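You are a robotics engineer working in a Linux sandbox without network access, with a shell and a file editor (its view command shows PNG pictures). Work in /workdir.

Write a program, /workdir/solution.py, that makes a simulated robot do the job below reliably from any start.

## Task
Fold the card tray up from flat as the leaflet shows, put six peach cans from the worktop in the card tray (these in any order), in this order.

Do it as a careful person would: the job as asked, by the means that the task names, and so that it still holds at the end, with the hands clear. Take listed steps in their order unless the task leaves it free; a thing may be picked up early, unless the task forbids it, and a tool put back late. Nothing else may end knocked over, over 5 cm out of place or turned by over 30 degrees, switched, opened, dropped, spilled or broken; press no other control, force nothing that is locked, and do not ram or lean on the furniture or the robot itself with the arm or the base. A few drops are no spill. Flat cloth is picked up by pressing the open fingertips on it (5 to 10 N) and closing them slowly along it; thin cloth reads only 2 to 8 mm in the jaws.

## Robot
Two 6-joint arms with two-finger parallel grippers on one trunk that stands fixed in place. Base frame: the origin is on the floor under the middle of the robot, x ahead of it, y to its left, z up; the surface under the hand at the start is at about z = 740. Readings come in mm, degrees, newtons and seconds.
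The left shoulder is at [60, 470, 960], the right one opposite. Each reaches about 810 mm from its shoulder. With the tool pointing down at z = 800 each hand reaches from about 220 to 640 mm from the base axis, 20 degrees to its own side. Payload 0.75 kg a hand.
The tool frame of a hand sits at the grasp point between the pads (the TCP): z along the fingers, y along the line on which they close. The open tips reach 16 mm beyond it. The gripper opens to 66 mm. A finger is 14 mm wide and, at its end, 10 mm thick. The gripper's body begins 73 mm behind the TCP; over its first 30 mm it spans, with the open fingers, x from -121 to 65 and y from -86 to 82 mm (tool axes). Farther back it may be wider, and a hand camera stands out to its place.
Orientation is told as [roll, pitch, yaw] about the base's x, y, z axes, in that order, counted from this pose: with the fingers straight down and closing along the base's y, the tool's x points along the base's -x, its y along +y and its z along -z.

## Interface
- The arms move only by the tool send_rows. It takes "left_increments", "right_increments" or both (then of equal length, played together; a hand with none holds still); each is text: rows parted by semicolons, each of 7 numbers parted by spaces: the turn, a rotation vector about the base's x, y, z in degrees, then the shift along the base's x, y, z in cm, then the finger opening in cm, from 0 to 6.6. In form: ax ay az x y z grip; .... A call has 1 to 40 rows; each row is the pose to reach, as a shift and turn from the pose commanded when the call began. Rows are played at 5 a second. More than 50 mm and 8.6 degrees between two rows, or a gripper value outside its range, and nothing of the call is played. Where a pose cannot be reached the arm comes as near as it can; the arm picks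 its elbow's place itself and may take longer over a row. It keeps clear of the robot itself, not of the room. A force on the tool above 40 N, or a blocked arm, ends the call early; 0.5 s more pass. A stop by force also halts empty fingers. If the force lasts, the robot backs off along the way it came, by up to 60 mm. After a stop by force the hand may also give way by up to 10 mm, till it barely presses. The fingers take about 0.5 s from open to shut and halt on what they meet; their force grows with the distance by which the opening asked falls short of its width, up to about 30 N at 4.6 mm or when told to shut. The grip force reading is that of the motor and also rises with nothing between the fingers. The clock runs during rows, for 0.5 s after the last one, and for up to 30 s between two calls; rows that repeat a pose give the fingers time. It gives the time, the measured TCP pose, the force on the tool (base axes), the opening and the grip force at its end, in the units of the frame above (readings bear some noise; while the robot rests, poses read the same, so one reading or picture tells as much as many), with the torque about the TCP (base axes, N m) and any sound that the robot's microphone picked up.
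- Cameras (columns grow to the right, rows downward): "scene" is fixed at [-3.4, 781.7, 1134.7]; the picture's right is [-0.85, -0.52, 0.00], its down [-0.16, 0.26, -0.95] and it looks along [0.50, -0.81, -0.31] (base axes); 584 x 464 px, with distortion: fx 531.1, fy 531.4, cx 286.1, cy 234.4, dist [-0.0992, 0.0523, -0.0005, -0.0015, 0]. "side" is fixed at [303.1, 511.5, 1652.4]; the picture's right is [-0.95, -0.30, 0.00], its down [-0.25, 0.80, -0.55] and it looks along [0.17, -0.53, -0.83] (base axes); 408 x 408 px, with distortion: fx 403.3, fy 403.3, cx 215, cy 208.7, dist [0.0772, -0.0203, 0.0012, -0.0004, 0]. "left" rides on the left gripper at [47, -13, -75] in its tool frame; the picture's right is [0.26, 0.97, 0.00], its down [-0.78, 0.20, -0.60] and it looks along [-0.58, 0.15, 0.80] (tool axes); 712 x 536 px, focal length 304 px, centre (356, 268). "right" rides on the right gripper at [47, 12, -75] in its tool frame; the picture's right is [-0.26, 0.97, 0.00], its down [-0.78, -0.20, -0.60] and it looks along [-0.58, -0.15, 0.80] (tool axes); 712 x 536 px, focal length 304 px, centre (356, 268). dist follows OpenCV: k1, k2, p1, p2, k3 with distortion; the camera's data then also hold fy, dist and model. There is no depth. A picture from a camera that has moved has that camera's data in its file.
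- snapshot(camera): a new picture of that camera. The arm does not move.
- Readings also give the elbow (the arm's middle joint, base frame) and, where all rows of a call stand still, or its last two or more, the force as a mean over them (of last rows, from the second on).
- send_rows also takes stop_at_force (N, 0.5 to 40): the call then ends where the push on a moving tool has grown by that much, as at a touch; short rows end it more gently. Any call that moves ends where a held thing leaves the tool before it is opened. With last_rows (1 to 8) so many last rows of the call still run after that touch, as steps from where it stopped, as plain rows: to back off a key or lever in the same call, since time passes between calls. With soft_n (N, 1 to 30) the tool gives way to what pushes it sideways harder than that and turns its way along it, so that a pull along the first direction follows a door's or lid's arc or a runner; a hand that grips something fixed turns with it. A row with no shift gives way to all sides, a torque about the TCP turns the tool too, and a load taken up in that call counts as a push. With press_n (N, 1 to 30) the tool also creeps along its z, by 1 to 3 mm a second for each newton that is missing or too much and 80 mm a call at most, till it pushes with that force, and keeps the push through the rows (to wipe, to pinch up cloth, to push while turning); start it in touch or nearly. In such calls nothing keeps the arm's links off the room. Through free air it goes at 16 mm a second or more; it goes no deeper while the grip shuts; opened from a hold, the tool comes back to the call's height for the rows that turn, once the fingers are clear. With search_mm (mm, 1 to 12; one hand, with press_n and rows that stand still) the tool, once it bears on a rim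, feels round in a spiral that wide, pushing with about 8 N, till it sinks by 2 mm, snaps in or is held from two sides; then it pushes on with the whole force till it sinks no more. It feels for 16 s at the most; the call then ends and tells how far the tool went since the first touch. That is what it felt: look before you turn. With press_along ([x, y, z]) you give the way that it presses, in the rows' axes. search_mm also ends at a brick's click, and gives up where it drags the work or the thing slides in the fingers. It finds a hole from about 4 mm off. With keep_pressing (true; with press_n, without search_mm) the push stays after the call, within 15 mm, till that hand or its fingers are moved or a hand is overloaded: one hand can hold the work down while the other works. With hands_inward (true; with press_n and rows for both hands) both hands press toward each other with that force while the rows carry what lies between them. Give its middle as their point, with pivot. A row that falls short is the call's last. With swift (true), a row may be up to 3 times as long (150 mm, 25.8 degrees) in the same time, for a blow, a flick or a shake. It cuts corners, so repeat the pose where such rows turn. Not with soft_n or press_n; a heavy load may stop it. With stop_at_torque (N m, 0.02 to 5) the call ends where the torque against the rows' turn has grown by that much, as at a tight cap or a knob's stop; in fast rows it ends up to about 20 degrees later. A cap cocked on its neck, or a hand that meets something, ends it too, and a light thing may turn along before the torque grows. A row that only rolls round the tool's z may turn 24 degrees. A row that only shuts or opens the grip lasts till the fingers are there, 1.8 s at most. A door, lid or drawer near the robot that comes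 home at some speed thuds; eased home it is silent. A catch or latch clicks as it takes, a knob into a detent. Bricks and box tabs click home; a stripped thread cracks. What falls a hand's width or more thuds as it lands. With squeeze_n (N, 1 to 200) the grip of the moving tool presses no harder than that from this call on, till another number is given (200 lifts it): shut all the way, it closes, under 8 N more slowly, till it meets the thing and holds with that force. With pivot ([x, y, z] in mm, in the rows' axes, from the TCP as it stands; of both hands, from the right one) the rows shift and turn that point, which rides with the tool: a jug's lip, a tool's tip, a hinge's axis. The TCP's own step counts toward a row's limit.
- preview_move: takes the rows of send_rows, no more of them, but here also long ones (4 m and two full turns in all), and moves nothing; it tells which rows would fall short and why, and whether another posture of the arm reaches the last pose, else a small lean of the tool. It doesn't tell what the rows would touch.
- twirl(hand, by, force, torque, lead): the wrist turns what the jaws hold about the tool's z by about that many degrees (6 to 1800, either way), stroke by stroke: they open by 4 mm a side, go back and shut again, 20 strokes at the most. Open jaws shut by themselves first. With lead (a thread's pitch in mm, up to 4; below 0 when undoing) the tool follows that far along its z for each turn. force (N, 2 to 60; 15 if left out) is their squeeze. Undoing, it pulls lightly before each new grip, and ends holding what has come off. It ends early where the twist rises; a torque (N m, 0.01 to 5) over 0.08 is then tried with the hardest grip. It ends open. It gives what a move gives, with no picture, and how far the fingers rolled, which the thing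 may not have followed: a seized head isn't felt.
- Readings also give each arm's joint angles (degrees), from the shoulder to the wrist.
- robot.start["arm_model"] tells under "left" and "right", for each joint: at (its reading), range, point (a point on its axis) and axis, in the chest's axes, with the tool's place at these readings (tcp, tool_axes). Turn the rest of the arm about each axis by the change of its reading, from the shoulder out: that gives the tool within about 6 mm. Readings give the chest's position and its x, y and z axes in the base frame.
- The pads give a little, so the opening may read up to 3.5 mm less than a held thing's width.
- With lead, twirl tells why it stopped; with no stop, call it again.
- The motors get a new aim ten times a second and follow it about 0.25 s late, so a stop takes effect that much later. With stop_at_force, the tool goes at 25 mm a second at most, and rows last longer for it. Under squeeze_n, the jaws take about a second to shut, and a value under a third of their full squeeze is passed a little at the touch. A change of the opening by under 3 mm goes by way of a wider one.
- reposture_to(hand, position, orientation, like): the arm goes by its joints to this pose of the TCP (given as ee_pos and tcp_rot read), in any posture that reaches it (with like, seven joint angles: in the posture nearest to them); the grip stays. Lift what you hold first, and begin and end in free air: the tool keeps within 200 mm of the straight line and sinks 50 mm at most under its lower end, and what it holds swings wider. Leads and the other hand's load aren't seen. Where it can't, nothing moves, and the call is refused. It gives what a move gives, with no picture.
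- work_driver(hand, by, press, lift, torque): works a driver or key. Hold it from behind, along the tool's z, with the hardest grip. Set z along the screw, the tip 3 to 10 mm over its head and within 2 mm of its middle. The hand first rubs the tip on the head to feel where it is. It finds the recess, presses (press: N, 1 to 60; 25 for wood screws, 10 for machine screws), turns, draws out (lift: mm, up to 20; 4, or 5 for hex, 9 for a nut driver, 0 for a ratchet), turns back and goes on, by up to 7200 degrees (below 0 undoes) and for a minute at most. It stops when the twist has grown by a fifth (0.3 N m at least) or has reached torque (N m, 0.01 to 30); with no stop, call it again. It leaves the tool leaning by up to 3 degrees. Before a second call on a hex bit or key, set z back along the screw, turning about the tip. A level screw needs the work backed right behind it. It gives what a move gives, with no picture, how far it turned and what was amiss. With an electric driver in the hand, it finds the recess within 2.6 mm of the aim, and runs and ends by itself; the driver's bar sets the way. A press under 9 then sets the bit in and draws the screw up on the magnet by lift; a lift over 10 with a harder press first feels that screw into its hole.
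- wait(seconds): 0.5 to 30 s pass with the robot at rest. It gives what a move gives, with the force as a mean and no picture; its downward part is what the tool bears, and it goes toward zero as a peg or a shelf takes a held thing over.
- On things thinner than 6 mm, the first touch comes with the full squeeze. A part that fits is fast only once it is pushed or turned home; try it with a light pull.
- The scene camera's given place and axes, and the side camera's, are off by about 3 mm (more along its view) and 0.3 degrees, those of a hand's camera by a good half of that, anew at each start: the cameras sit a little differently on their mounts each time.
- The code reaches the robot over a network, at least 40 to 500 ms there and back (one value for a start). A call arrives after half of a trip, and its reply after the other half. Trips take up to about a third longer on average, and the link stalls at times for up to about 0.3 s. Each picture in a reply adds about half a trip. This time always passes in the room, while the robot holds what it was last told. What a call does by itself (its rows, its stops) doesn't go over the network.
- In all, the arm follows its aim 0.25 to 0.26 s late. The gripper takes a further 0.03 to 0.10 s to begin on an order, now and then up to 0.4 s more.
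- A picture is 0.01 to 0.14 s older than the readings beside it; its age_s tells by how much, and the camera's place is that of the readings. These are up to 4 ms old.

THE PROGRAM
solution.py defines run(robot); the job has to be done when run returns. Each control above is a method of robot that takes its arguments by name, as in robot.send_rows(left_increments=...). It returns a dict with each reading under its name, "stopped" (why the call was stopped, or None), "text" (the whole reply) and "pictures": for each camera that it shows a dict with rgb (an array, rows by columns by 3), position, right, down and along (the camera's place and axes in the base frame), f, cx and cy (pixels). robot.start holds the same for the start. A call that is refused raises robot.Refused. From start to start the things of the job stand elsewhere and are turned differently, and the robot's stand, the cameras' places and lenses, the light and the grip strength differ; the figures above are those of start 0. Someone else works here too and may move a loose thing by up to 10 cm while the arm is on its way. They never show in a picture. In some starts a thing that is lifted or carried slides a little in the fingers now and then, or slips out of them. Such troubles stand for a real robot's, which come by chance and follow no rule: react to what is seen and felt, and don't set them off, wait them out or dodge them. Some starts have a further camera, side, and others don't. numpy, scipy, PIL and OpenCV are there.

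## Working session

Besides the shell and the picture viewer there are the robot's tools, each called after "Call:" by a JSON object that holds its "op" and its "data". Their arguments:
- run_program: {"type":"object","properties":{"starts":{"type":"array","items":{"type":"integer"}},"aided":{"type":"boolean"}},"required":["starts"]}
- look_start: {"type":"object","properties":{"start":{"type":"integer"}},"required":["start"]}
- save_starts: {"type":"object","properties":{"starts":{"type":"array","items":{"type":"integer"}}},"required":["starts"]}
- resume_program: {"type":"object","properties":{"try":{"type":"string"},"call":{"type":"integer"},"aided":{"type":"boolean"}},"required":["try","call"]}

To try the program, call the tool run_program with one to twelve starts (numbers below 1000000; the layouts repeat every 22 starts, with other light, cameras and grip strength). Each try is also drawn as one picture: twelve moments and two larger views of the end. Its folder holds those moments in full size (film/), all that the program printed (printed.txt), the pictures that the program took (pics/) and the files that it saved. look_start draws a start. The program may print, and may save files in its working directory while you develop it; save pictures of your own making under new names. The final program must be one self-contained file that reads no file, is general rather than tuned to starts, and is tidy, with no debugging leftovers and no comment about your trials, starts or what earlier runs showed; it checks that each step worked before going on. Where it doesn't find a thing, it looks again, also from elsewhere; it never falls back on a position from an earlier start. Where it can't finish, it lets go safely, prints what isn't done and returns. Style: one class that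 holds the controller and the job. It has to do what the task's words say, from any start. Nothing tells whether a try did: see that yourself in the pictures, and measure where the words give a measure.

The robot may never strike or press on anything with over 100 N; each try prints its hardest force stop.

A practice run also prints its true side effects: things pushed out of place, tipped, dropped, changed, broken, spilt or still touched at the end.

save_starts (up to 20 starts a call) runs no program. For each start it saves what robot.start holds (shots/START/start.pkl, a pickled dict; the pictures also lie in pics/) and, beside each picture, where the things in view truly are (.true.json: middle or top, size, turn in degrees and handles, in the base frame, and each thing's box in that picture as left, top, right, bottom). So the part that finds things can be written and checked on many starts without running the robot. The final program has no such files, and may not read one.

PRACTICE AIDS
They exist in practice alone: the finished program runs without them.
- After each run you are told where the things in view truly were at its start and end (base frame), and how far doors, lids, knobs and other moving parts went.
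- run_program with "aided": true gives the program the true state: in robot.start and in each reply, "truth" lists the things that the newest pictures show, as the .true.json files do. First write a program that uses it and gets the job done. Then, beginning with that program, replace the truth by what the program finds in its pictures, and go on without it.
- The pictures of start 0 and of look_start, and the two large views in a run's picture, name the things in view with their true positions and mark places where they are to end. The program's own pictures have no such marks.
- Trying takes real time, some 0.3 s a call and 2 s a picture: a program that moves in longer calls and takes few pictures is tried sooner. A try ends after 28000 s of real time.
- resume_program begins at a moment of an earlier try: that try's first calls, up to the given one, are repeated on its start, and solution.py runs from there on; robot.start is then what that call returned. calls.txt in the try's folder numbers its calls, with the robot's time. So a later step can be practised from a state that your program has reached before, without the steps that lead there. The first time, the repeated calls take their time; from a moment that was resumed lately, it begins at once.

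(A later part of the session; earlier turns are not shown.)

```bash
cd /workdir; cat src/a_head.py src/b_move.py
```

```text
"""Fold a card tray up from its flat blank and put six cans in it.

The arms are soft and their readings are off, so one estimate is kept of the errors of arms and cameras, the place of
the tray and the angle of each crease; every picture of the card's edges refines it. The job is a loop: look, choose
the step that the state of the tray calls for, do it. A step that has not worked is thereby due again.

Units are millimetres, degrees and newtons. In the tray's frame x runs across it, away from the robot, and y along it,
to the left. k (1 or -1) names a long wall by the sign of its x, s an end or a hand by the sign of its y.
"""

from collections import Counter, namedtuple
from contextlib import suppress
from itertools import pairwise, product

import cv2
import numpy as np
from scipy.ndimage import map_coordinates
from scipy.spatial.transform import Rotation

SIDE = {"left": 1, "right": -1}
HAND = {1: "left", -1: "right"}
MOST_TRIES = 14  # of any one kind of step

# Arm: waist, shoulder, elbow, forearm roll, wrist pitch, wrist roll.
Q_LOW = np.array([-175.0, -104, 2, -175, -105, -175])
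Q_HIGH = np.array([175.0, 70, 178, 175, 126, 175])
FRICTION = np.array([0.17, 1.2, 0.45, 0.1, 0.25, 0.1])  # degrees by which a joint trails
SAG = np.array([0, 1.285, 0.59, 4.5, 2.5, 0])  # degrees per metre of weighted lever
STIFFNESS = np.array([2.7, 4.2, 4.0, 1.2, 2.2, 0.5])  # N m per degree
TOOL_DOWN = np.diag([-1.0, 1, -1])
WRIST_TO_TOOL = np.array([[0, 0, 1.0], [0, 1, 0], [-1, 0, 0]])
TIP = np.array([0, 0, 15.0])  # middle of the shut fingertips, tool frame
TIP_HALF_WIDTH, TIP_THICKNESS = 5.3, 7.0
FINGER_OUTLINE = np.array([[13.18, 14.31, -10.3], [9.25, -0.31, 14.56], [-0.67, -0.6, 13.9], [-12.81, 2.77, -19.74]])

# The blank as it lies flat, with the origin under its middle.
CARD = 3.0
WALL_X, WALL_EDGE = 76.5, 129.5
EAR_Y, END_Y, TOP_Y, INNER_Y, INNER_EDGE = 110.0, 113.3, 166.6, 173.3, 224.4
END_PARTS = ("outer", "top", "inner")
END_SHAPES = [(0, 0), (15, 0), (35, 15), (55, 55), (90, 50), (90, 90)]  # angles of the top and the inner crease

# The cans, and their places in the tray.
CAN_RADIUS, CAN_HEIGHT, CARRY_HEIGHT = 26.5, 90.0, 115.0
CAN_WEIGHT = np.array([0, 0, 2.0])
SLOTS = [(x, y) for y in (0, 66, -66) for x in (37, -37)]

# Kinds of pixel, their hues (red against green, green against blue), and what each says for card or can.
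GREY, WOOD, ORANGE, PINK, RED, WHITE = range(6)
HUES = np.float32([(0, 0), (0.08, 0.13), (0.24, 0.14), (0.19, -0.01), (0.35, 0.01)])
CARD_EVIDENCE = np.float32([0, -1, 0, 0.3, 1, -0.7])
CAN_EVIDENCE = np.float32([0, -1, 1, 0, 0, 0])
CELL = 3.0
GRID = np.dstack(np.meshgrid(np.arange(120, 900, CELL), np.arange(-600, 600, CELL), indexing="ij"))

# Indices into the vector of unknowns.
ARM = {"left": 0, "right": 17}  # joint offsets 6, stand 5, camera mount 6
SCENE, SHAKE, TRAY, FOLDS = 34, 40, 46, 52  # scene camera 6, error of one picture 6, tray 6, creases
PLACE = TRAY + np.array([0, 1, 5])  # x, y and yaw of the tray

Row = namedtuple("Row", "p axes grip push")  # TCP, tool axes, opening, force to exert
NO_PUSH = np.zeros(3)


class Interrupted(Exception):
    """A step was broken off; it may be tried again."""


class Unfinished(Exception):
    """The job cannot be finished."""


# ---------------------------------------------------------------------- geometry

def turn(axis, degrees):
    c, s = np.cos(np.radians(degrees)), np.sin(np.radians(degrees))
    return np.array({"x": [[1, 0, 0], [0, c, -s], [0, s, c]],
                     "y": [[c, 0, s], [0, 1, 0], [-s, 0, c]],
                     "z": [[c, -s, 0], [s, c, 0], [0, 0, 1]]}[axis])


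def to_vector(matrix):
    return np.degrees(Rotation.from_matrix(matrix).as_rotvec())


def to_matrix(vector):
    return Rotation.from_rotvec(np.radians(vector)).as_matrix()


def from_angles(angles):
    return turn("z", angles[2]) @ turn("y", angles[1]) @ turn("x", angles[0]) @ TOOL_DOWN


def unit(v):
    return v / np.linalg.norm(v, axis=-1, keepdims=True)


def wrap(degrees):
    return (degrees + 180) % 360 - 180


def square_grid(reach, cell):
    steps = np.arange(-int(reach / cell), int(reach / cell) + 1) * cell
    return np.dstack(np.meshgrid(steps, steps, indexing="ij"))


def raised(row, height):
    """The same row that much higher, and with no force."""
    return row._replace(p=row.p + [0, 0, height], push=NO_PUSH)


def between(a, b, t):
    """The row that lies the fraction t of the way from a to b; it has b's opening."""
    axes = to_matrix(to_vector(b.axes @ a.axes.T) * t) @ a.axes
    return Row(a.p + (b.p - a.p) * t, axes, b.grip, a.push + (b.push - a.push) * t)


def rows_needed(a, b, step, swing):
    sizes = (np.linalg.norm(b.p - a.p) / step, np.linalg.norm(to_vector(b.axes @ a.axes.T)) / swing,
             np.linalg.norm(b.push - a.push) / 8, 0.5)
    return int(np.ceil(max(sizes) - 1e-6))


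def line(start, stops, step=20.0, swing=5.0):
    """Rows along straight lines from a start through stops."""
    rows = []
    for a, b in pairwise([start, *stops]):
        count = rows_needed(a, b, step, swing)
        rows += [between(a, b, (i + 1) / count) for i in range(count)]
    return rows


def padded(rows, count):
    return rows + rows[-1:] * (count - len(rows))


# ---------------------------------------------------------------------- the arms

def shoulder(hand):
    return np.array([60.0, 470 * SIDE[hand], 960])


def bearing(hand, point):
    return np.degrees(np.arctan2(*(point - shoulder(hand))[1::-1]))


def links(hand, q):
    """Axes of the upper arm, the forearm, the rolled forearm and the wrist."""
    s = SIDE[hand]
    upper = turn("z", -s * q[0]) @ turn("y", q[1])
    fore = upper @ turn("y", q[2] - 90)
    rolled = fore @ turn("x", -s * q[3])
    return upper, fore, rolled, rolled @ turn("y", q[4]) @ turn("x", -s * q[5])


def forward(hand, q):
    """The tool's place and axes at these joint angles."""
    upper, fore, _, wrist = links(hand, q)
    p = shoulder(hand) + upper @ [60, 0, 300] + 300 * fore[:, 0] + 199.7 * wrist[:, 0]
    return p, wrist @ WRIST_TO_TOOL


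def inverse(hand, p, axes, near=None):
    """Joint angles for a tool pose, or None if it lies beyond reach."""
    s, upper, crook = SIDE[hand], np.hypot(60, 300), np.degrees(np.arctan2(60, 300))
    w = p - 199.7 * axes[:, 2] - shoulder(hand)
    cos = (w @ w - upper ** 2 - 300 ** 2) / (2 * upper * 300)
    if abs(cos) > 1:
        return None
    bend = np.arccos(cos)
    lean = np.arctan2(np.hypot(w[0], w[1]), w[2]) - np.arctan2(300 * np.sin(bend), upper + 300 * cos)
    q = [-s * np.degrees(np.arctan2(w[1], w[0])), np.degrees(lean) - crook, np.degrees(bend) + crook]
    m = (turn("z", -s * q[0]) @ turn("y", q[1] + q[2] - 90)).T @ axes @ WRIST_TO_TOOL.T
    a, b, c = np.degrees([np.arctan2(m[1, 0], -m[2, 0]), np.arccos(np.clip(m[0, 0], -1, 1)),
                          np.arctan2(m[0, 1], m[0, 2])])
    both = [np.array(q + [-s * a, b, -s * c]), np.array(q + [wrap(180 - s * a), -b, wrap(180 - s * c)])]
    return both[0] if near is None else min(both, key=lambda one: np.abs(one - near).sum())


def joint_room(q):
    """Degrees left to the nearest joint limit or to a stretched elbow."""
    return -99 if q is None else min((q - Q_LOW).min(), (Q_HIGH - q).min(), q[2] - 22)


def sag(hand, q):
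    """Degrees by which the joints yield to the arm's weight."""
    upper, fore, rolled, wrist = links(hand, q)
    elbow, arm, tool = upper @ [60, 0, 300], 300 * fore[:, 0], 100 * wrist[:, 0]
    levers = np.array([0 * arm, 3 * elbow + 2 * arm + tool, 2 * arm + tool, tool, tool, 0 * arm])
    about = np.array([upper[:, 1]] * 3 + [-SIDE[hand] * fore[:, 0]] + [rolled[:, 1]] * 2)
    return SAG * (np.cross(levers, [0, 0, -1e-3]) * about).sum(1)


def give(hand, q, push):
    """Degrees by which the joints yield when the fingertips push with this force."""
    p, axes = forward(hand, q)
    moved = [forward(hand, q + d) for d in np.eye(6) * 0.01]
    return np.array([(b + a @ TIP - p - axes @ TIP) @ push for b, a in moved]) / np.radians(10) / STIFFNESS


def hand_balls(row):
    """Middles and radii of balls that cover a gripper in this pose."""
    fingers = [(0, s * (row.grip / 2 + 3.5 + 0.29 * d), 15 - d, 5 + 0.2 * d)
               for s in (1, -1) for d in (4, 15, 28, 43, 60, 78)]
    rail = [(0, y, -90, 23) for y in (-63, -32, 0, 32, 63)]
    body = [(42, 0, -85, 32), (-96, 0, -110, 32), (-55, 0, -112, 26), (0, 0, -130, 42), (0, 0, -185, 42)]
    balls = np.array(fingers + rail + body)
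    return row.p + balls[:, :3] @ row.axes.T, balls[:, 3]


def gap_between(one, other):
    """How near two grippers come to each other."""
    (a, size_a), (b, size_b) = hand_balls(one), hand_balls(other)
    return (np.linalg.norm(a[:, None] - b, axis=2) - size_a[:, None] - size_b).min()


def gap_to_cans(row, feet):
    """How near a gripper comes to cans that stand at these points."""
    middles, sizes = hand_balls(row)
    d = middles[:, None] - np.reshape(feet, (-1, 3))
    out, up = np.hypot(d[..., 0], d[..., 1]) - CAN_RADIUS, d[..., 2] - CAN_HEIGHT
    gaps = np.hypot(np.maximum(out, 0), np.maximum(up, 0)) + np.minimum(np.maximum(out, up), 0)
    return (gaps - sizes[:, None]).min(initial=999)


# ---------------------------------------------------------------------- the card

def make_panels():
    """name: (parent, point on the crease, crease axis, outline, numbers of the cut edges), all as lying flat."""
    def mirrored(half, flip):
        return np.array(half + [np.multiply(p, flip) for p in half[::-1]], float)

    base = mirrored([(WALL_X, -END_Y), (WALL_X, END_Y)], [-1, 1])
    wall = mirrored([(WALL_X, EAR_Y), (WALL_EDGE, EAR_Y)], [1, -1])
    ear = np.array([(127.5, EAR_Y), (124.3, 157.7), (111.7, 182.5), (83.5, 182.5), (79.5, 178.5), (79.5, EAR_Y)])
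    outer = mirrored([(78, END_Y), (78, TOP_Y)], [-1, 1])
    top = mirrored([(74, TOP_Y), (74, INNER_Y)], [-1, 1])
    inner = mirrored([(74, INNER_Y), (70.9, INNER_EDGE), (55.5, INNER_EDGE), (53.5, 227.3), (27.5, 227.3),
                      (25.5, INNER_EDGE)], [-1, 1])
    panels = {("base",): (None, None, None, base, [])}
    for k in (1, -1):
        panels["wall", k] = (("base",), [k * WALL_X, 0], [0, -k, 0], wall * [k, 1], [1])
    for s in (1, -1):
        for k in (1, -1):
            panels["ear", k, s] = (("wall", k), [0, s * EAR_Y], [s, 0, 0], ear * [k, s], [0, 1, 2, 4])
        panels["outer", s] = (("base",), [0, s * END_Y], [s, 0, 0], outer * [1, s], [0, 2])
        panels["top", s] = (("outer", s), [0, s * TOP_Y], [s, 0, 0], top * [1, s], [])
        panels["inner", s] = (("top", s), [0, s * INNER_Y], [s, 0, 0], inner * [1, s], [0, 1, 5, 9, 10])
    return panels


def make_edge_points(panels):
    """Points along cut edges and creases: panel number, place, outward direction, face, and whether on a crease."""
    found = []
    for number, (name, (_, _, _, outline, cuts)) in enumerate(panels.items()):
        creases = [1, 3] if name[0] in ("base", "top") else []
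        for i, face in product(cuts + creases, (1, -1)):
            a, b = outline[i], outline[(i + 1) % len(outline)]
            length, way = np.linalg.norm(b - a), unit(b - a)
            out = np.array([way[1], -way[0]])
            out *= np.sign(out @ (a - outline.mean(0)))
            found += [(number, *(a + way * t), 0, *out, 0, face, i in creases)
                      for t in np.linspace(3, length - 3, int(length / 4))]
    found = np.array(found)
    return found[:, 0].astype(int), found[:, 1:4], found[:, 4:7], found[:, 7], found[:, 8] > 0


PANELS = make_panels()
FOLD = {name: FOLDS + i for i, name in enumerate(list(PANELS)[1:])}
FIRST_CORNERS = np.cumsum([len(panel[3]) for panel in PANELS.values()])[:-1]
EDGE_PANEL, EDGE_POINT, EDGE_OUT, EDGE_FACE, ON_CREASE = make_edge_points(PANELS)


def place_panels(x):
    """For each panel the axes and the origin that carry its flat middle plane into the room."""
    axes = to_matrix([x[TRAY + 3], x[TRAY + 4], 0]) @ turn("z", x[TRAY + 5])
    placed = {("base",): (axes, x[TRAY:TRAY + 3] + axes[:, 2] * CARD / 2)}
    for name, index in FOLD.items():
        parent, point, axis = PANELS[name][:3]
        (axes, origin), point = placed[parent], np.array([*point, 0.0])
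        fold = turn("x", axis[0] * x[index]) if axis[0] else turn("y", axis[1] * x[index])
        placed[name] = (axes @ fold, origin + axes @ (point - fold @ point))
    return placed


def place_edges(placed):
    """The edge points in the room, and the axes of the panel that each lies on."""
    axes, origins = (np.array(part)[EDGE_PANEL] for part in zip(*placed.values()))
    return np.einsum("nij,nj->ni", axes, EDGE_POINT) + origins, axes


def on_flap(s, outer, top, inner, length):
    """A point on the outside of an end's inner wall, that far from its crease; the way along it and into it."""
    def way(angle):
        return np.array([0, s * np.cos(np.radians(angle)), np.sin(np.radians(angle))])

    along, into = way(outer + top + inner), way(outer + top + inner + 90)
    crease = [0, s * END_Y, CARD / 2] + (TOP_Y - END_Y) * way(outer) + (INNER_Y - TOP_Y) * way(outer + top)
    return crease + length * along - CARD / 2 * into, along, into


def stance(hand, lean=0.0, tilt=0.0, twist=0.0):
    """Tool axes in the tray's frame.

    The jaws close along the tray, or with a twist of 90 across it; the wrist leans to its own end and tilts to x.
    """
    return turn("y", tilt) @ turn("x", -SIDE[hand] * lean) @ turn("z", -SIDE[hand] * twist) @ TOOL_DOWN


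def round_can(foot, heading, lean, grip=66.0, axis=(0, 0, 1)):
    """The row that has the pads round the upper part of a can; axis runs from its foot to its lid."""
    axes = turn("z", heading) @ turn("y", -lean) @ TOOL_DOWN
    return Row(foot + 62 * np.array(axis) - 9 * axes[:, 2], axes, grip, NO_PUSH)


# ---------------------------------------------------------------------- pictures

def given_camera(pic):
    return np.asarray(pic["position"], float), np.column_stack([pic["right"], pic["down"], pic["along"]])


def project(pic, camera, points):
    d = (points - camera[0]) @ camera[1]
    depth = np.maximum(d[..., 2], 1)
    u, v = d[..., 0] / depth, d[..., 1] / depth
    if "dist" in pic:
        k1, k2, p1, p2, k3 = pic["dist"]
        r = np.minimum(u * u + v * v, 1)
        grow = 1 + r * (k1 + r * (k2 + r * k3))
        u, v = u * grow + 2 * p1 * u * v + p2 * (r + 2 * u * u), v * grow + p1 * (r + 2 * v * v) + 2 * p2 * u * v
    return np.stack([pic["f"] * u + pic["cx"] - 0.5, pic.get("fy", pic["f"]) * v + pic["cy"] - 0.5], -1)


def pixel_slopes(pic, camera, points, normal):
    """How far each point's pixel goes along its normal for a millimetre along x, y and z."""
    pixels = project(pic, camera, points)
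    return 100 * np.column_stack([((project(pic, camera, points + d) - pixels) * normal).sum(1)
                                  for d in np.eye(3) * 0.01])


def sample(image, pixels, outside=np.nan):
    return map_coordinates(image, [pixels[..., 1], pixels[..., 0]], order=1, cval=outside)


def mean_over(image, weights):
    """The weighted mean round each cell of an image."""
    return cv2.filter2D(image, -1, np.float32(weights / weights.sum()))


def find_edges(pic, pixels, normal, reach):
    """How far along each normal the red of the card ends, and whether it does."""
    far = np.ceil(reach.max())
    t = np.arange(-far - 4, far + 4.01, 0.5)
    spots = pixels[:, None] + normal[:, None] * t[:, None]
    red, light = sample(pic["red"], spots), sample(pic["light"], spots, 0)
    drop, off = red[:, 6:-10] - red[:, 10:-6], np.abs(t[8:-8]) / reach[:, None]
    clean = (red[:, 2:-14] > 0.28) & (np.minimum(red[:, 16:], red[:, 12:-4]) < 0.24) & (light[:, 16:] > 45)
    drop = np.where(clean & np.isfinite(drop) & (off <= 1), drop, 0)
    best = np.clip((np.minimum(drop, 0.3) * (1 - 0.5 * off)).argmax(1), 1, drop.shape[1] - 2)
    a, b, c = (drop[np.arange(len(drop)), best + i] for i in (-1, 0, 1))
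    return t[8:-8][best] + 0.5 * np.clip((a - c) / (2 * (a - 2 * b + c) - 1e-9), -1, 1), b > 0.05


class TrayJob:
    """Moves the arms, keeps the estimate, folds the tray and fills it."""

    def __init__(self, robot):
        self.robot = robot
        self.reading = robot.start
        self.commanded = {h: self.read_pose(h) for h in SIDE}  # as the robot was told
        self.aim = {h: Row(*self.read_pose(h), 66.0, NO_PUSH) for h in SIDE}  # as the hand is meant to be
        self.driven = {h: self.read_joints(h) for h in SIDE}
        self.heading = {h: np.zeros(6) for h in SIDE}  # which way each joint last went

        self.mount = {}
        for hand in SIDE:
            (place, lens), (p, axes) = given_camera(robot.start["pictures"][hand]), self.read_pose(hand)
            self.mount[hand] = (axes.T @ (place - p), axes.T @ lens)
        arm = [1.5] * 6 + [2.5] * 3 + [0.3] * 2 + [1.7] * 3 + [0.2] * 3
        scene, shake, tray = [4.0] * 3 + [0.35] * 3, [1] * 6, [10, 10, 1, 0.05, 0.05, 3]
        self.cov = np.diag(np.square(arm + arm + scene + shake + tray + [0.1] * len(FOLD)))
        self.x = np.zeros(len(self.cov))
        self.x[TRAY + 2] = 740

        self.table_edge, self.bare_spots = None, []
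        self.cans, self.fallen = [], None
        self.taken = None  # the row in which the last can was gripped
        self.cracked, self.stroked, self.locked = set(), set(), set()  # ends
        self.clicks, self.seatings = 0, Counter()  # since an end was rolled
        self.drags = self.misses = 0  # drags of the card, and failed tries at a can, in a row
        self.tries = Counter()

    # ------------------------------------------------------------------ moving

    def read_pose(self, hand):
        return np.array(self.reading[hand + "_ee_pos"], float), from_angles(self.reading[hand + "_tcp_rot"])

    def read_joints(self, hand, pose=None):
        rough = np.delete(np.array(self.reading[hand + "_joint angles"], float), 2)
        q = inverse(hand, *(pose or self.read_pose(hand)), near=rough)
        return rough if q is None else q

    def opening(self, hand):
        return self.reading[hand + "_grip_width"]

    def true_tool(self, hand, q, x=None):
        """Where the tool really is when the joints read q."""
        error = (self.x if x is None else x)[ARM[hand]:]
        p, axes = forward(hand, q + error[:6])
        tilt = to_matrix([*error[9:11], 0])
        return shoulder(hand) + error[6:9] + tilt @ (p - shoulder(hand)), tilt @ axes

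    def joints_for(self, hand, row, near=None):
        """The joint readings at which the tool really has this row's pose."""
        error = self.x[ARM[hand]:]
        tilt = to_matrix([*error[9:11], 0])
        q = inverse(hand, shoulder(hand) + tilt.T @ (row.p - shoulder(hand) - error[6:9]), tilt.T @ row.axes, near)
        return None if q is None else q - error[:6]

    def reach(self, hand, row, near=None):
        q = self.joints_for(hand, row, near)
        if joint_room(q) < 0:
            raise Interrupted(f"the {hand} arm cannot reach {np.round(row.p)}")
        return q

    def comfort(self, hand, row):
        """Degrees that the arm keeps in this pose from its limits and from a straight wrist."""
        q = self.joints_for(hand, row)
        return -99 if q is None else min(joint_room(q), q[4] - 10)

    def tool(self, hand):
        return self.true_tool(hand, self.read_joints(hand))

    def call(self, control, **arguments):
        """Use one of the robot's controls; keep its readings and count the clicks heard."""
        try:
            reply = getattr(self.robot, control)(**arguments)
        except self.robot.Refused as refusal:
            raise Interrupted(f"{control} was refused: {refusal}") from refusal
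        if "left_ee_pos" in reply:
            self.reading = reply
        self.clicks += sum(text.count("click") for text in reply["text"].splitlines() if text.startswith("heard"))
        return reply

    def take_up(self, hand, position, angles):
        """Send an arm to an absolute pose; from then on its commanded pose is known."""
        pose = (np.array(position, float), from_angles(angles))
        q = inverse(hand, *pose)
        if joint_room(q) < 0:
            raise Interrupted(f"the {hand} arm cannot reach {np.round(position)}")
        self.call("reposture_to", hand=hand, position=list(pose[0]), orientation=list(angles),
                  like=list(np.insert(q, 2, 0)))
        self.commanded[hand] = pose
        self.rest_aim(hand)

    def rest_aim(self, hand):
        self.aim[hand] = Row(*self.tool(hand), self.aim[hand].grip, NO_PUSH)
        self.driven[hand] = self.read_joints(hand)

    def swing(self, hand, start, goal):
        """Rows that take an arm from one pose to another evenly in its joints."""
        ends = self.reach(hand, start, self.read_joints(hand)), self.reach(hand, goal)
        poses = [self.true_tool(hand, q) for q in np.linspace(*ends, 9)]
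        size = max(max(np.linalg.norm(a[0] - b[0]) / 28, np.linalg.norm(to_vector(a[1] @ b[1].T)) / 7)
                   for a, b in pairwise(poses))
        return [Row(*self.true_tool(hand, q), goal.grip, NO_PUSH) for q in np.linspace(*ends, int(8 * size) + 2)[1:]]

    def commands_for(self, hand, rows):
        """Poses to command so that the soft, sticking joints follow the rows and exert their forces."""
        commands = []
        for row in rows:
            q = self.reach(hand, row, self.driven[hand])
            if row.push.any():
                q = q + give(hand, q, row.push)
            self.heading[hand] = np.clip(self.heading[hand] + (q - self.driven[hand]) / 0.08, -1, 1)
            if row.push[2] < -10:
                self.heading[hand][1] = 1
            self.driven[hand] = q
            commands.append(Row(*forward(hand, q + FRICTION * self.heading[hand] - sag(hand, q)), row.grip, NO_PUSH))
        return commands

    def least_gap(self, paths):
        """How near the hands would come to each other."""
        both = [paths.get(h) or [self.aim[h]] for h in SIDE]
        return min(map(gap_between, *(padded(rows, max(map(len, both))) for rows in both)))

    def send(self, commands, **options):
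        """Make one call of send_rows."""
        texts = {}
        for hand, rows in commands.items():
            p, axes = self.commanded[hand]
            numbers = [[*to_vector(row.axes @ axes.T), *(row.p - p) / 10, row.grip / 10] for row in rows]
            texts[hand + "_increments"] = ";".join(" ".join(f"{v:.3f}" for v in row) for row in numbers)
        reply = self.call("send_rows", **texts, **options)
        for hand, rows in commands.items():
            self.commanded[hand] = rows[-1][:2]
        if reply["stopped"] or "out of reach" in reply["text"]:
            for hand in SIDE:
                q = self.read_joints(hand)
                self.commanded[hand] = forward(hand, q - sag(hand, q))
            raise Interrupted(reply["stopped"] or "a pose was out of reach")

    def play(self, paths, **options):
        """Play rows of one hand or of both together."""
        if self.least_gap(paths) < min(0, self.least_gap({}) - 1):
            raise Interrupted("the hands would meet")
        count = max(map(len, paths.values()))
        coarse = {h: self.commands_for(h, padded(rows, count)) for h, rows in paths.items()}
        fine = {h: [Row(*self.commanded[h], 0, NO_PUSH)] for h in paths}
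        for i in range(count):
            n = max(rows_needed(fine[h][-1], coarse[h][i], 48, 8.3) for h in paths)
            for hand, rows in fine.items():
                rows += [between(rows[-1], coarse[hand][i], (j + 1) / n) for j in range(n)]
        self.aim.update({h: rows[-1] for h, rows in paths.items()})
        for first in range(1, max(map(len, fine.values())), 40):
            self.send({h: rows[first:first + 40] for h, rows in fine.items()}, **options)

    def follow(self, paths, step=8.0, swing=3.0, hold=0, **options):
        """Take hands along straight lines through their stops, and hold the last one for some rows."""
        paths = {h: line(self.aim[h], stops, step, swing) for h, stops in paths.items()}
        self.play({h: padded(rows, len(rows) + hold) for h, rows in paths.items()}, **options)

    def at_least(self, hand, row, height):
        """The row with no force, raised if need be to that height over the table and drawn in to stay in reach."""
        row = raised(row, max(self.x[TRAY + 2] + height - row.p[2], 0))
        drawn = (row._replace(p=row.p + d * unit((shoulder(hand) - row.p) * [1, 1, 0])) for d in (0, 10, 20, 40))
        return next((one for one in drawn if joint_room(self.joints_for(hand, one)) > 0), row)

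    def go(self, goals, clear=85.0):
        """Take hands straight up, over at a clear height and down to their goals; wide of each other if need be."""
        for wide in (0, 50, 120):
            legs = {}
            for hand in SIDE if wide else goals:
                goal = goals.get(hand, self.aim[hand])
                up, over = self.at_least(hand, self.aim[hand], clear), self.at_least(hand, goal, clear)
                out, back = (row._replace(p=row.p + [0, SIDE[hand] * wide, 0.5 * wide]) for row in (up, over))
                legs[hand] = (line(self.aim[hand], [up, out] if wide else [up]), self.swing(hand, out, back),
                              line(back, [over, goal] if wide else [goal]))
            counts = [max(map(len, leg)) for leg in zip(*legs.values())]
            paths = {h: sum(map(padded, parts, counts), []) for h, parts in legs.items()}
            if self.least_gap(paths) > 8:
                break
        self.play(paths)

    def recover(self):
        """After a broken-off step: let go of the card, lift the hands, and take up their commanded poses anew."""
        for hand in SIDE:
            self.rest_aim(hand)
        for hand in sorted(SIDE, key=lambda h: -self.aim[h].p[2]):
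            row = self.aim[hand]._replace(grip=0 if self.has_can(hand) else np.clip(self.opening(hand), 30, 66))
            try:
                self.follow({hand: [row] * 3 + [self.at_least(hand, row, 140)]}, 15, squeeze_n=200)
            except Interrupted:
                self.rest_aim(hand)
        for hand in SIDE:
            with suppress(Interrupted):
                self.take_up(hand, self.read_pose(hand)[0] + [0, 0, 20], self.reading[hand + "_tcp_rot"])
```

```bash
cd /workdir; cat src/c_see.py
```

```text
    # ------------------------------------------------------------------ the estimate

    def angle(self, *name):
        return self.x[FOLD[name]]

    def end_angles(self, s):
        return [self.angle(part, s) for part in END_PARTS]

    def is_shut(self, s):
        outer, top, inner = self.end_angles(s)
        return outer > 78 and top + inner > 160

    def tray_axes(self):
        return turn("z", self.x[TRAY + 5])

    def on_tray(self, x, y, z):
        """A point given in the tray's frame, in the room."""
        return self.x[TRAY:TRAY + 3] + self.tray_axes() @ [x, y, z]

    def in_tray(self, points):
        offsets = (points[..., :2] - self.x[TRAY:TRAY + 2]) @ self.tray_axes()[:2, :2]
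        return np.all(np.abs(offsets) < [WALL_X - 15, EAR_Y - 20], axis=-1)

    def loosen(self, indices, spread):
        self.cov[indices, indices] += np.square(spread)

    def believe(self, indices, values, spread):
        self.x[indices], self.cov[indices], self.cov[:, indices] = values, 0, 0
        self.loosen(indices, spread)

    def expect(self, folds=(), shift=3.0, spin=1.5):
        """After handling, the tray may have moved a little; folds gives creases their likely angle and its spread."""
        self.loosen(PLACE, [shift, shift, spin])
        for name, (angle, spread) in dict(folds).items():
            self.believe([FOLD[name]], angle, spread)

    def expect_end(self, s, angles, spreads):
        self.expect({(part, s): pair for part, pair in zip(END_PARTS, zip(angles, spreads))})

    # ------------------------------------------------------------------ seeing

    def prepare(self, name, pic):
        """Add to a picture what the fits need: brightness, colour free of the camera's cast, and each pixel's kind."""
        rgb = cv2.GaussianBlur(pic["rgb"].astype(np.float32), (0, 0), 0.7)
        light, hue = rgb.max(-1), (rgb[..., :2] - rgb[..., 1:]) / (rgb[..., :2] + rgb[..., 1:] + 20)
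        hue -= np.median(hue[np.abs(hue).sum(-1) < 0.12], axis=0)
        kind = np.linalg.norm(hue[:, :, None] - HUES, axis=3).argmin(2).astype(np.uint8)
        kind[(kind == GREY) & (light > 1.05 * np.median(np.append(light[kind == WOOD], 100)))] = WHITE
        pic = dict(pic, name=name, light=light, red=hue[..., 0], colour=np.clip(hue.sum(-1) / 0.16, 0, 1), kind=kind)
        if name in SIDE:
            place, lens = given_camera(pic)
            axes = lens @ self.mount[name][1].T
            pic["joints"] = self.read_joints(name, (place - axes @ self.mount[name][0], axes))
        return pic

    def picture(self, name):
        return self.prepare(name, self.call("snapshot", camera=name)["pictures"][name])

    def camera_on_tool(self, hand, x):
        error = x[ARM[hand] + 11:]
        return self.mount[hand][0] + error[:3], to_matrix(error[3:6]) @ self.mount[hand][1]

    def camera(self, pic, x=None):
        """The true place and axes of the camera that took a picture."""
        x, name = self.x if x is None else x, pic["name"]
        if name in SIDE:
            p, axes = self.true_tool(name, pic["joints"], x)
            offset, lens = self.camera_on_tool(name, x)
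            place, lens = p + axes @ offset, axes @ lens
        else:
            place, lens = given_camera(pic)
            place, lens = place + x[SCENE:SCENE + 3], to_matrix(x[SCENE + 3:SCENE + 6]) @ lens
        return place + x[SHAKE:SHAKE + 3], to_matrix(x[SHAKE + 3:SHAKE + 6]) @ lens

    def fit_fingers(self, pic):
        """Find how a hand's camera sits on its mount from the outline of the open fingers."""
        hand, points, ways = pic["name"], [], []
        for s in (1, -1):
            for a, b in pairwise(FINGER_OUTLINE * [1, s, 1] + [0, s * 33, 0]):
                points += [a + (b - a) * t for t in np.linspace(0.15, 0.85, 10)]
                ways += [s * unit(b - a)] * 10
        points, ways, x = np.array(points), np.array(ways), self.x.copy()
        free = ARM[hand] + 11 + np.arange(3)
        for reach in (16, 12, 8, 5, 3):
            camera = self.camera_on_tool(hand, x)
            pixels = project(pic, camera, points)
            normal = unit(project(pic, camera, points + ways) - pixels)[:, ::-1] * [-1, 1]
            t = np.arange(-reach - 1, reach + 1.01, 0.25)
            light = sample(pic["light"], pixels[:, None] + normal[:, None] * t[:, None], 0)
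            rise = (light[:, 8:] - light[:, :-8]) * (light[:, :-8] < 70)
            miss, good = t[4:-4][rise.argmax(1)], rise.max(1) > 10
            slopes, step = -pixel_slopes(pic, camera, points, normal), np.zeros(3)
            for _ in range(8):
                weight = good / (1 + ((miss - slopes @ step) / max(0.5, reach / 4)) ** 2)
                step = np.linalg.solve(slopes.T @ (slopes * weight[:, None]) + np.eye(3) * 0.3,
                                       slopes.T @ (weight * miss) - 0.3 * x[free])
            x[free] += step
        if weight.mean() > 0.4:
            gain = self.cov[:, free] @ np.linalg.inv(self.cov[np.ix_(free, free)] + np.eye(3) * 0.35 ** 2)
            self.x += gain @ (x[free] - self.x[free])
            self.cov -= gain @ self.cov[free]

    @staticmethod
    def card_edges(pic, x, camera):
        """The model's edges as a camera sees them: points in the room, pixels, outward normals, and which show."""
        placed = place_panels(x)
        points, axes = place_edges(placed)
        out = np.einsum("nij,nj->ni", axes, EDGE_OUT)
        way, rays = np.cross(axes[:, :, 2], out), unit(points - camera[0])
        face, rim = axes[:, :, 2] * EDGE_FACE[:, None], unit(np.cross(way, rays)) * EDGE_FACE[:, None]
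        facing, onto_cut = (rays * face).sum(1) < -0.12, (rays * out).sum(1) < -0.7
        points = points + np.where(ON_CREASE[:, None], rim, face) * CARD / 2
        out = np.where(ON_CREASE[:, None], rim, np.where(facing[:, None], out, -face))
        pixels = project(pic, camera, points)
        along = project(pic, camera, points + way) - pixels
        normal = along[:, ::-1] * [-1, 1] / (np.linalg.norm(along, axis=1)[:, None] + 1e-9)
        normal *= np.sign(((project(pic, camera, points + out) - pixels) * normal).sum(1))[:, None]
        seen = (ON_CREASE | facing | onto_cut & (EDGE_FACE > 0)) & (rays @ camera[1][:, 2] > 0.3)
        for (number, name), beyond in product(enumerate(PANELS), (0.5, 5)):
            (axes, origin), outline = placed[name], PANELS[name][3]
            start, ray = (camera[0] - origin) @ axes, (points + beyond * ON_CREASE[:, None] * out - camera[0]) @ axes
            t = -start[2] / (ray[:, 2] + 1e-9)
            hit = start[:2] + ray[:, :2] * t[:, None]
            inside = ((hit > outline.min(0) - 0.5) & (hit < outline.max(0) + 0.5)).all(1) & (t > 0)
            seen &= ~(inside & (ON_CREASE | ((1 - t) * np.abs(ray[:, 2]) > 1) & (EDGE_PANEL != number)))
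        return points, pixels, normal, seen

    def edge_slopes(self, pic, x, camera, points, normal):
        """How each unknown shifts each edge point along its normal, in pixels."""
        pull = pixel_slopes(pic, camera, points, normal)
        spin = np.radians(np.cross(points - camera[0], pull))
        slopes = np.zeros((len(points), len(x)))
        first, count = (ARM[pic["name"]], 17) if pic["name"] in SIDE else (SCENE, 6)
        for i in [*range(first, first + count), *range(SHAKE, SHAKE + 6)]:
            moved = self.camera(pic, x + 0.01 * (np.arange(len(x)) == i))
            slopes[:, i] = -100 * (pull @ (moved[0] - camera[0]) + spin @ to_vector(moved[1] @ camera[1].T))
        slopes[:, TRAY:TRAY + 3] = pull
        slopes[:, TRAY + 3:TRAY + 6] = np.radians(np.cross(points - x[TRAY:TRAY + 3], pull))
        placed = place_panels(x)
        for number, name in enumerate(PANELS):
            own = EDGE_PANEL == number
            while name in FOLD:
                (parent, point, axis), (axes, origin) = PANELS[name][:3], placed[name]
                levers = points[own] - origin - axes @ [*point, 0]
                slopes[own, FOLD[name]] = np.radians(np.cross(levers, pull[own])) @ (axes @ axis)
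                name = parent
        return slopes

    def fit_card(self, pic):
        """Update all unknowns from the card's edges in a picture; returns how many edge points were found."""
        self.believe(np.arange(SHAKE, SHAKE + 6), 0, [0.4] * 3 + [0.1] * 3 if pic["name"] in SIDE else 0.01)
        x, prior = self.x.copy(), np.linalg.inv(self.cov)
        height, width = pic["red"].shape
        for scale in (1, 0.7, 0.45, 0.25, 0.12, 0.05, 0, 0):
            camera = self.camera(pic, x)
            points, pixels, normal, seen = self.card_edges(pic, x, camera)
            seen &= ((pixels > 4) & (pixels < [width - 5, height - 5])).all(1)
            if seen.sum() < 8:
                return 0
            slopes = self.edge_slopes(pic, x, camera, points, normal)[seen]
            doubt = np.sqrt(np.einsum("ni,ij,nj->n", slopes, self.cov, slopes))
            reach = 3 + scale * np.minimum(2.5 * doubt, 70)
            miss, good = find_edges(pic, pixels[seen], normal[seen], reach)
            step, noise = np.zeros(len(x)), reach / 4
            for slack in (3, 1, 1, 1, 1):
                weight = good / (1 + ((miss - slopes @ step) / (slack * noise)) ** 2) ** 2 / (1.5 * noise) ** 2
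                information = prior + slopes.T @ (slopes * weight[:, None])
                step = np.linalg.solve(information, slopes.T @ (weight * miss) + prior @ (self.x - x))
            x += step
        found = int((good & (np.abs(miss) < 1.5)).sum())
        if found < 8:
            return 0
        self.x, self.cov = x, np.linalg.inv(information)
        return found

    def from_above(self, pic, layer, height=0.0, grid=GRID):
        """One layer of a picture, redrawn as if all that it shows lay at that height over the table."""
        camera, points = self.camera(pic), np.dstack([grid, np.full(grid.shape[:2], self.x[TRAY + 2] + height)])
        pixels = project(pic, camera, points).astype(np.float32)
        pixels[unit(points - camera[0]) @ camera[1][:, 2] < (0.5 if pic["name"] in SIDE else 0.75)] = -9
        return cv2.remap(np.float32(layer), pixels[..., 0], pixels[..., 1], cv2.INTER_LINEAR)

    @staticmethod
    def outline_score(views, x):
        """How much red, less how much else, the card would cover in these views."""
        corners = np.vstack([origin + PANELS[name][3] @ axes[:, :2].T
                             for name, (axes, origin) in place_panels(x).items()])
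        score = 0
        for place, evidence in views:
            stretch = (place[2] - x[TRAY + 2]) / np.maximum(place[2] - corners[:, 2], 15)
            cells = (place[:2] + (corners[:, :2] - place[:2]) * stretch[:, None] - GRID[0, 0]) * 16 / CELL
            covered = np.zeros(evidence.shape, np.uint8)
            for polygon in np.split(np.int32(cells[:, ::-1]), FIRST_CORNERS):
                cv2.fillPoly(covered, [polygon], 1, shift=4)
            score += evidence[covered > 0].sum()
        return score * CELL ** 2 / 100 / len(views)

    def fit_outline(self, pics, anywhere):
        """Match the card's outline with the red in the pictures; where it is not as believed, start afresh."""
        views = [(self.camera(pic)[0], self.from_above(pic, CARD_EVIDENCE[pic["kind"]])) for pic in pics]
        folds = np.array(list(FOLD.values()))
        movable = {name: i for name, i in FOLD.items()
                   if self.tries["crack_wall"] and not (self.locked if name[0] == "wall" else name[-1] in self.locked)}

        def merit(x):
            return self.outline_score(views, x) - 0.6 * np.sqrt(np.abs(x - self.x)[folds]).sum()

        def best(x, indices, values):
            tried = np.tile(x, (len(values) + 1, 1))
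            tried[1:, indices] = np.reshape(values, (len(values), -1))
            return max(tried, key=merit)

        def settle(x, steps):
            for step in steps:
                x = best(x, PLACE, x[PLACE] + step * np.array([*product((-1, 0, 1), (-1, 0, 1), (-0.4, 0, 0.4))]))
            return x

        def bend(x):
            for name, i in movable.items():
                if name[0] == "wall":
                    x = best(x, [i], range(0, 111, 5))
                elif name[0] == "ear":
                    x = best(x, [i], range(-45, 91, 15))
                elif name[0] == "outer":
                    x = best(x, [i, i + 1, i + 2], [(a, *b) for a in range(0, 91, 15) for b in END_SHAPES])
                    for j in (i, i + 1, i + 2):
                        x = best(x, [j], np.maximum(x[j] + np.array([-10, -5, 5, 10]), 0))
            return x

        def search(x):
            return settle(bend(settle(bend(settle(x, (24, 24, 16, 16, 8, 8, 4, 2))), (4, 2, 1))), (2, 1))

        near = settle(self.x, (4, 2))
        if anywhere:
            near = best(near, PLACE, [*product(range(270, 660, 35), range(-210, 211, 35), range(-80, 81, 16))])
        x = search(near)
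        if merit(x) > merit(self.x) + 5:
            x = max(x, search(bend(self.x)), key=merit)
        if self.outline_score(views, x) > self.outline_score(views, self.x) + 5:
            off = np.abs(x - self.x)
            if np.any(off[PLACE] > [7, 7, 3]):
                self.believe(PLACE, x[PLACE], [12, 12, 3])
            self.believe(folds[off[folds] > 9], x[folds[off[folds] > 9]], 7)

    def locate(self, *hands, anywhere=False):
        """Look at the card with the scene camera and these hands; returns the pictures if they show it."""
        pics = [self.picture(name) for name in ("scene", *hands)]
        self.fit_outline(pics, anywhere)
        return pics if sum(map(self.fit_card, pics[::-1])) > 30 else []

    def can_map(self, pics, grid=GRID):
        """For each cell, how well the pictures show a silver lid and how well an orange body under it."""
        r = np.linalg.norm(square_grid(33, grid[1, 0, 0] - grid[0, 0, 0]), axis=2)
        outside, inside = (np.clip(1 - np.abs(r - radius) / 3.5, 0, 1) for radius in (27.5, 20.5))
        colour = sum(self.from_above(pic, pic["colour"] - 0.5, CAN_HEIGHT, grid) for pic in pics)
        orange = sum(self.from_above(pic, CAN_EVIDENCE[pic["kind"]], z, grid) for pic in pics for z in (25, 55))
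        return mean_over(colour, outside) - mean_over(colour, inside), mean_over(orange, r < 20) / 2

    def find_cans(self, pics):
        """The feet of the upright cans in the pictures, the surest first. In the tray only the lids show."""
        lid, body = self.can_map(pics)
        score, found = np.where(self.in_tray(GRID), lid / 2, np.minimum(lid, 2 * body)), []
        while len(found) < len(SLOTS) and score.max() > 0.5:
            place = GRID[np.unravel_index(score.argmax(), score.shape)]
            found.append(np.append(place, self.x[TRAY + 2] + CARD * self.in_tray(place)))
            score[np.linalg.norm(GRID - place, axis=2) < 46] = 0
        return found

    def find_lid(self, hand, foot, leeway):
        """Look closely at a can that should stand under a hand, within some leeway of a place; returns its foot."""
        offsets = square_grid(60, 1.0)
        lid, _ = self.can_map([self.picture(hand)], foot[:2] + offsets)
        lid[np.linalg.norm(offsets, axis=2) > 24] = 0
        off = offsets[np.unravel_index(lid.argmax(), lid.shape)]
        self.note(f'lid {lid.max():.2f} {off}')
        if lid.max() < 0.4 or np.linalg.norm(off) > leeway:
            raise Interrupted("the can has moved")
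        return foot + [*off, 0]

    def find_fallen(self, pics, grid=GRID):
        """The middle of a can that lies on its side and the heading of its lid, or None.

        From above it is a pink patch with a dark red band near its foot; unlike a drawing it has no paper beside it.
        """
        wood, orange, pink, red, white = (sum(self.from_above(pic, pic["kind"] == kind, CAN_RADIUS, grid)
                                              for pic in pics) for kind in (WOOD, ORANGE, PINK, RED, WHITE))
        offsets, found = square_grid(70, grid[1, 0, 0] - grid[0, 0, 0]), []
        free = np.all([np.linalg.norm(grid - can[:2], axis=2) > 45 for can in self.cans if self.in_tray(can)], 0)
        for heading in range(0, 360, 5):
            def strip(low, high, width, axes=turn("z", heading)[:2, :2]):
                along, across = np.moveaxis(offsets @ axes, 2, 0)
                return (along > low) & (along < high) & (np.abs(across) < width)

            score = mean_over(pink + orange / 2 - wood - red, strip(-25, 41, 27))
            score -= mean_over(pink + orange, strip(-50, 50, 36) & ~strip(-35, 41, 27))
            score -= mean_over(2 * white, strip(-45, 45, 50) & ~strip(-45, 45, 30))
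            score += mean_over(red, strip(-35, -25, 27)) - mean_over(red, strip(-48, -38, 20))
            found.append((np.max(score * free), heading, np.unravel_index(np.argmax(score * free), score.shape)))
        score, heading, cell = max(found)
        self.note(f'fallen {score:.2f} {heading} {grid[cell]}')
        middle = np.append(grid[cell], self.x[TRAY + 2] + CAN_RADIUS)
        return (middle, heading) if score > 0.55 + 0.1 * len(pics) else None

    def find_bare_spots(self, pics):
        """Points of the worktop with nothing on or near them."""
        wood = np.max([self.from_above(pic, pic["kind"] == WOOD) for pic in pics], 0)
        bare = mean_over(wood, np.linalg.norm(square_grid(50, CELL), axis=2) < 50) > 0.98
        return [np.append(point, self.x[TRAY + 2]) for point in GRID[::10, ::10][bare[::10, ::10]]]

    def find_table_edge(self, pics):
        """The x of the table's near edge. Only pictures from above will do: its front is of the same wood."""
        wood = np.max([self.from_above(pic, pic["kind"] == WOOD) for pic in pics], 0)
        wood = wood[:, np.abs(GRID[0, :, 1]) < 400].mean(1)
        return GRID[(wood > 0.6 * wood.max()).argmax(), 0, 0]
```

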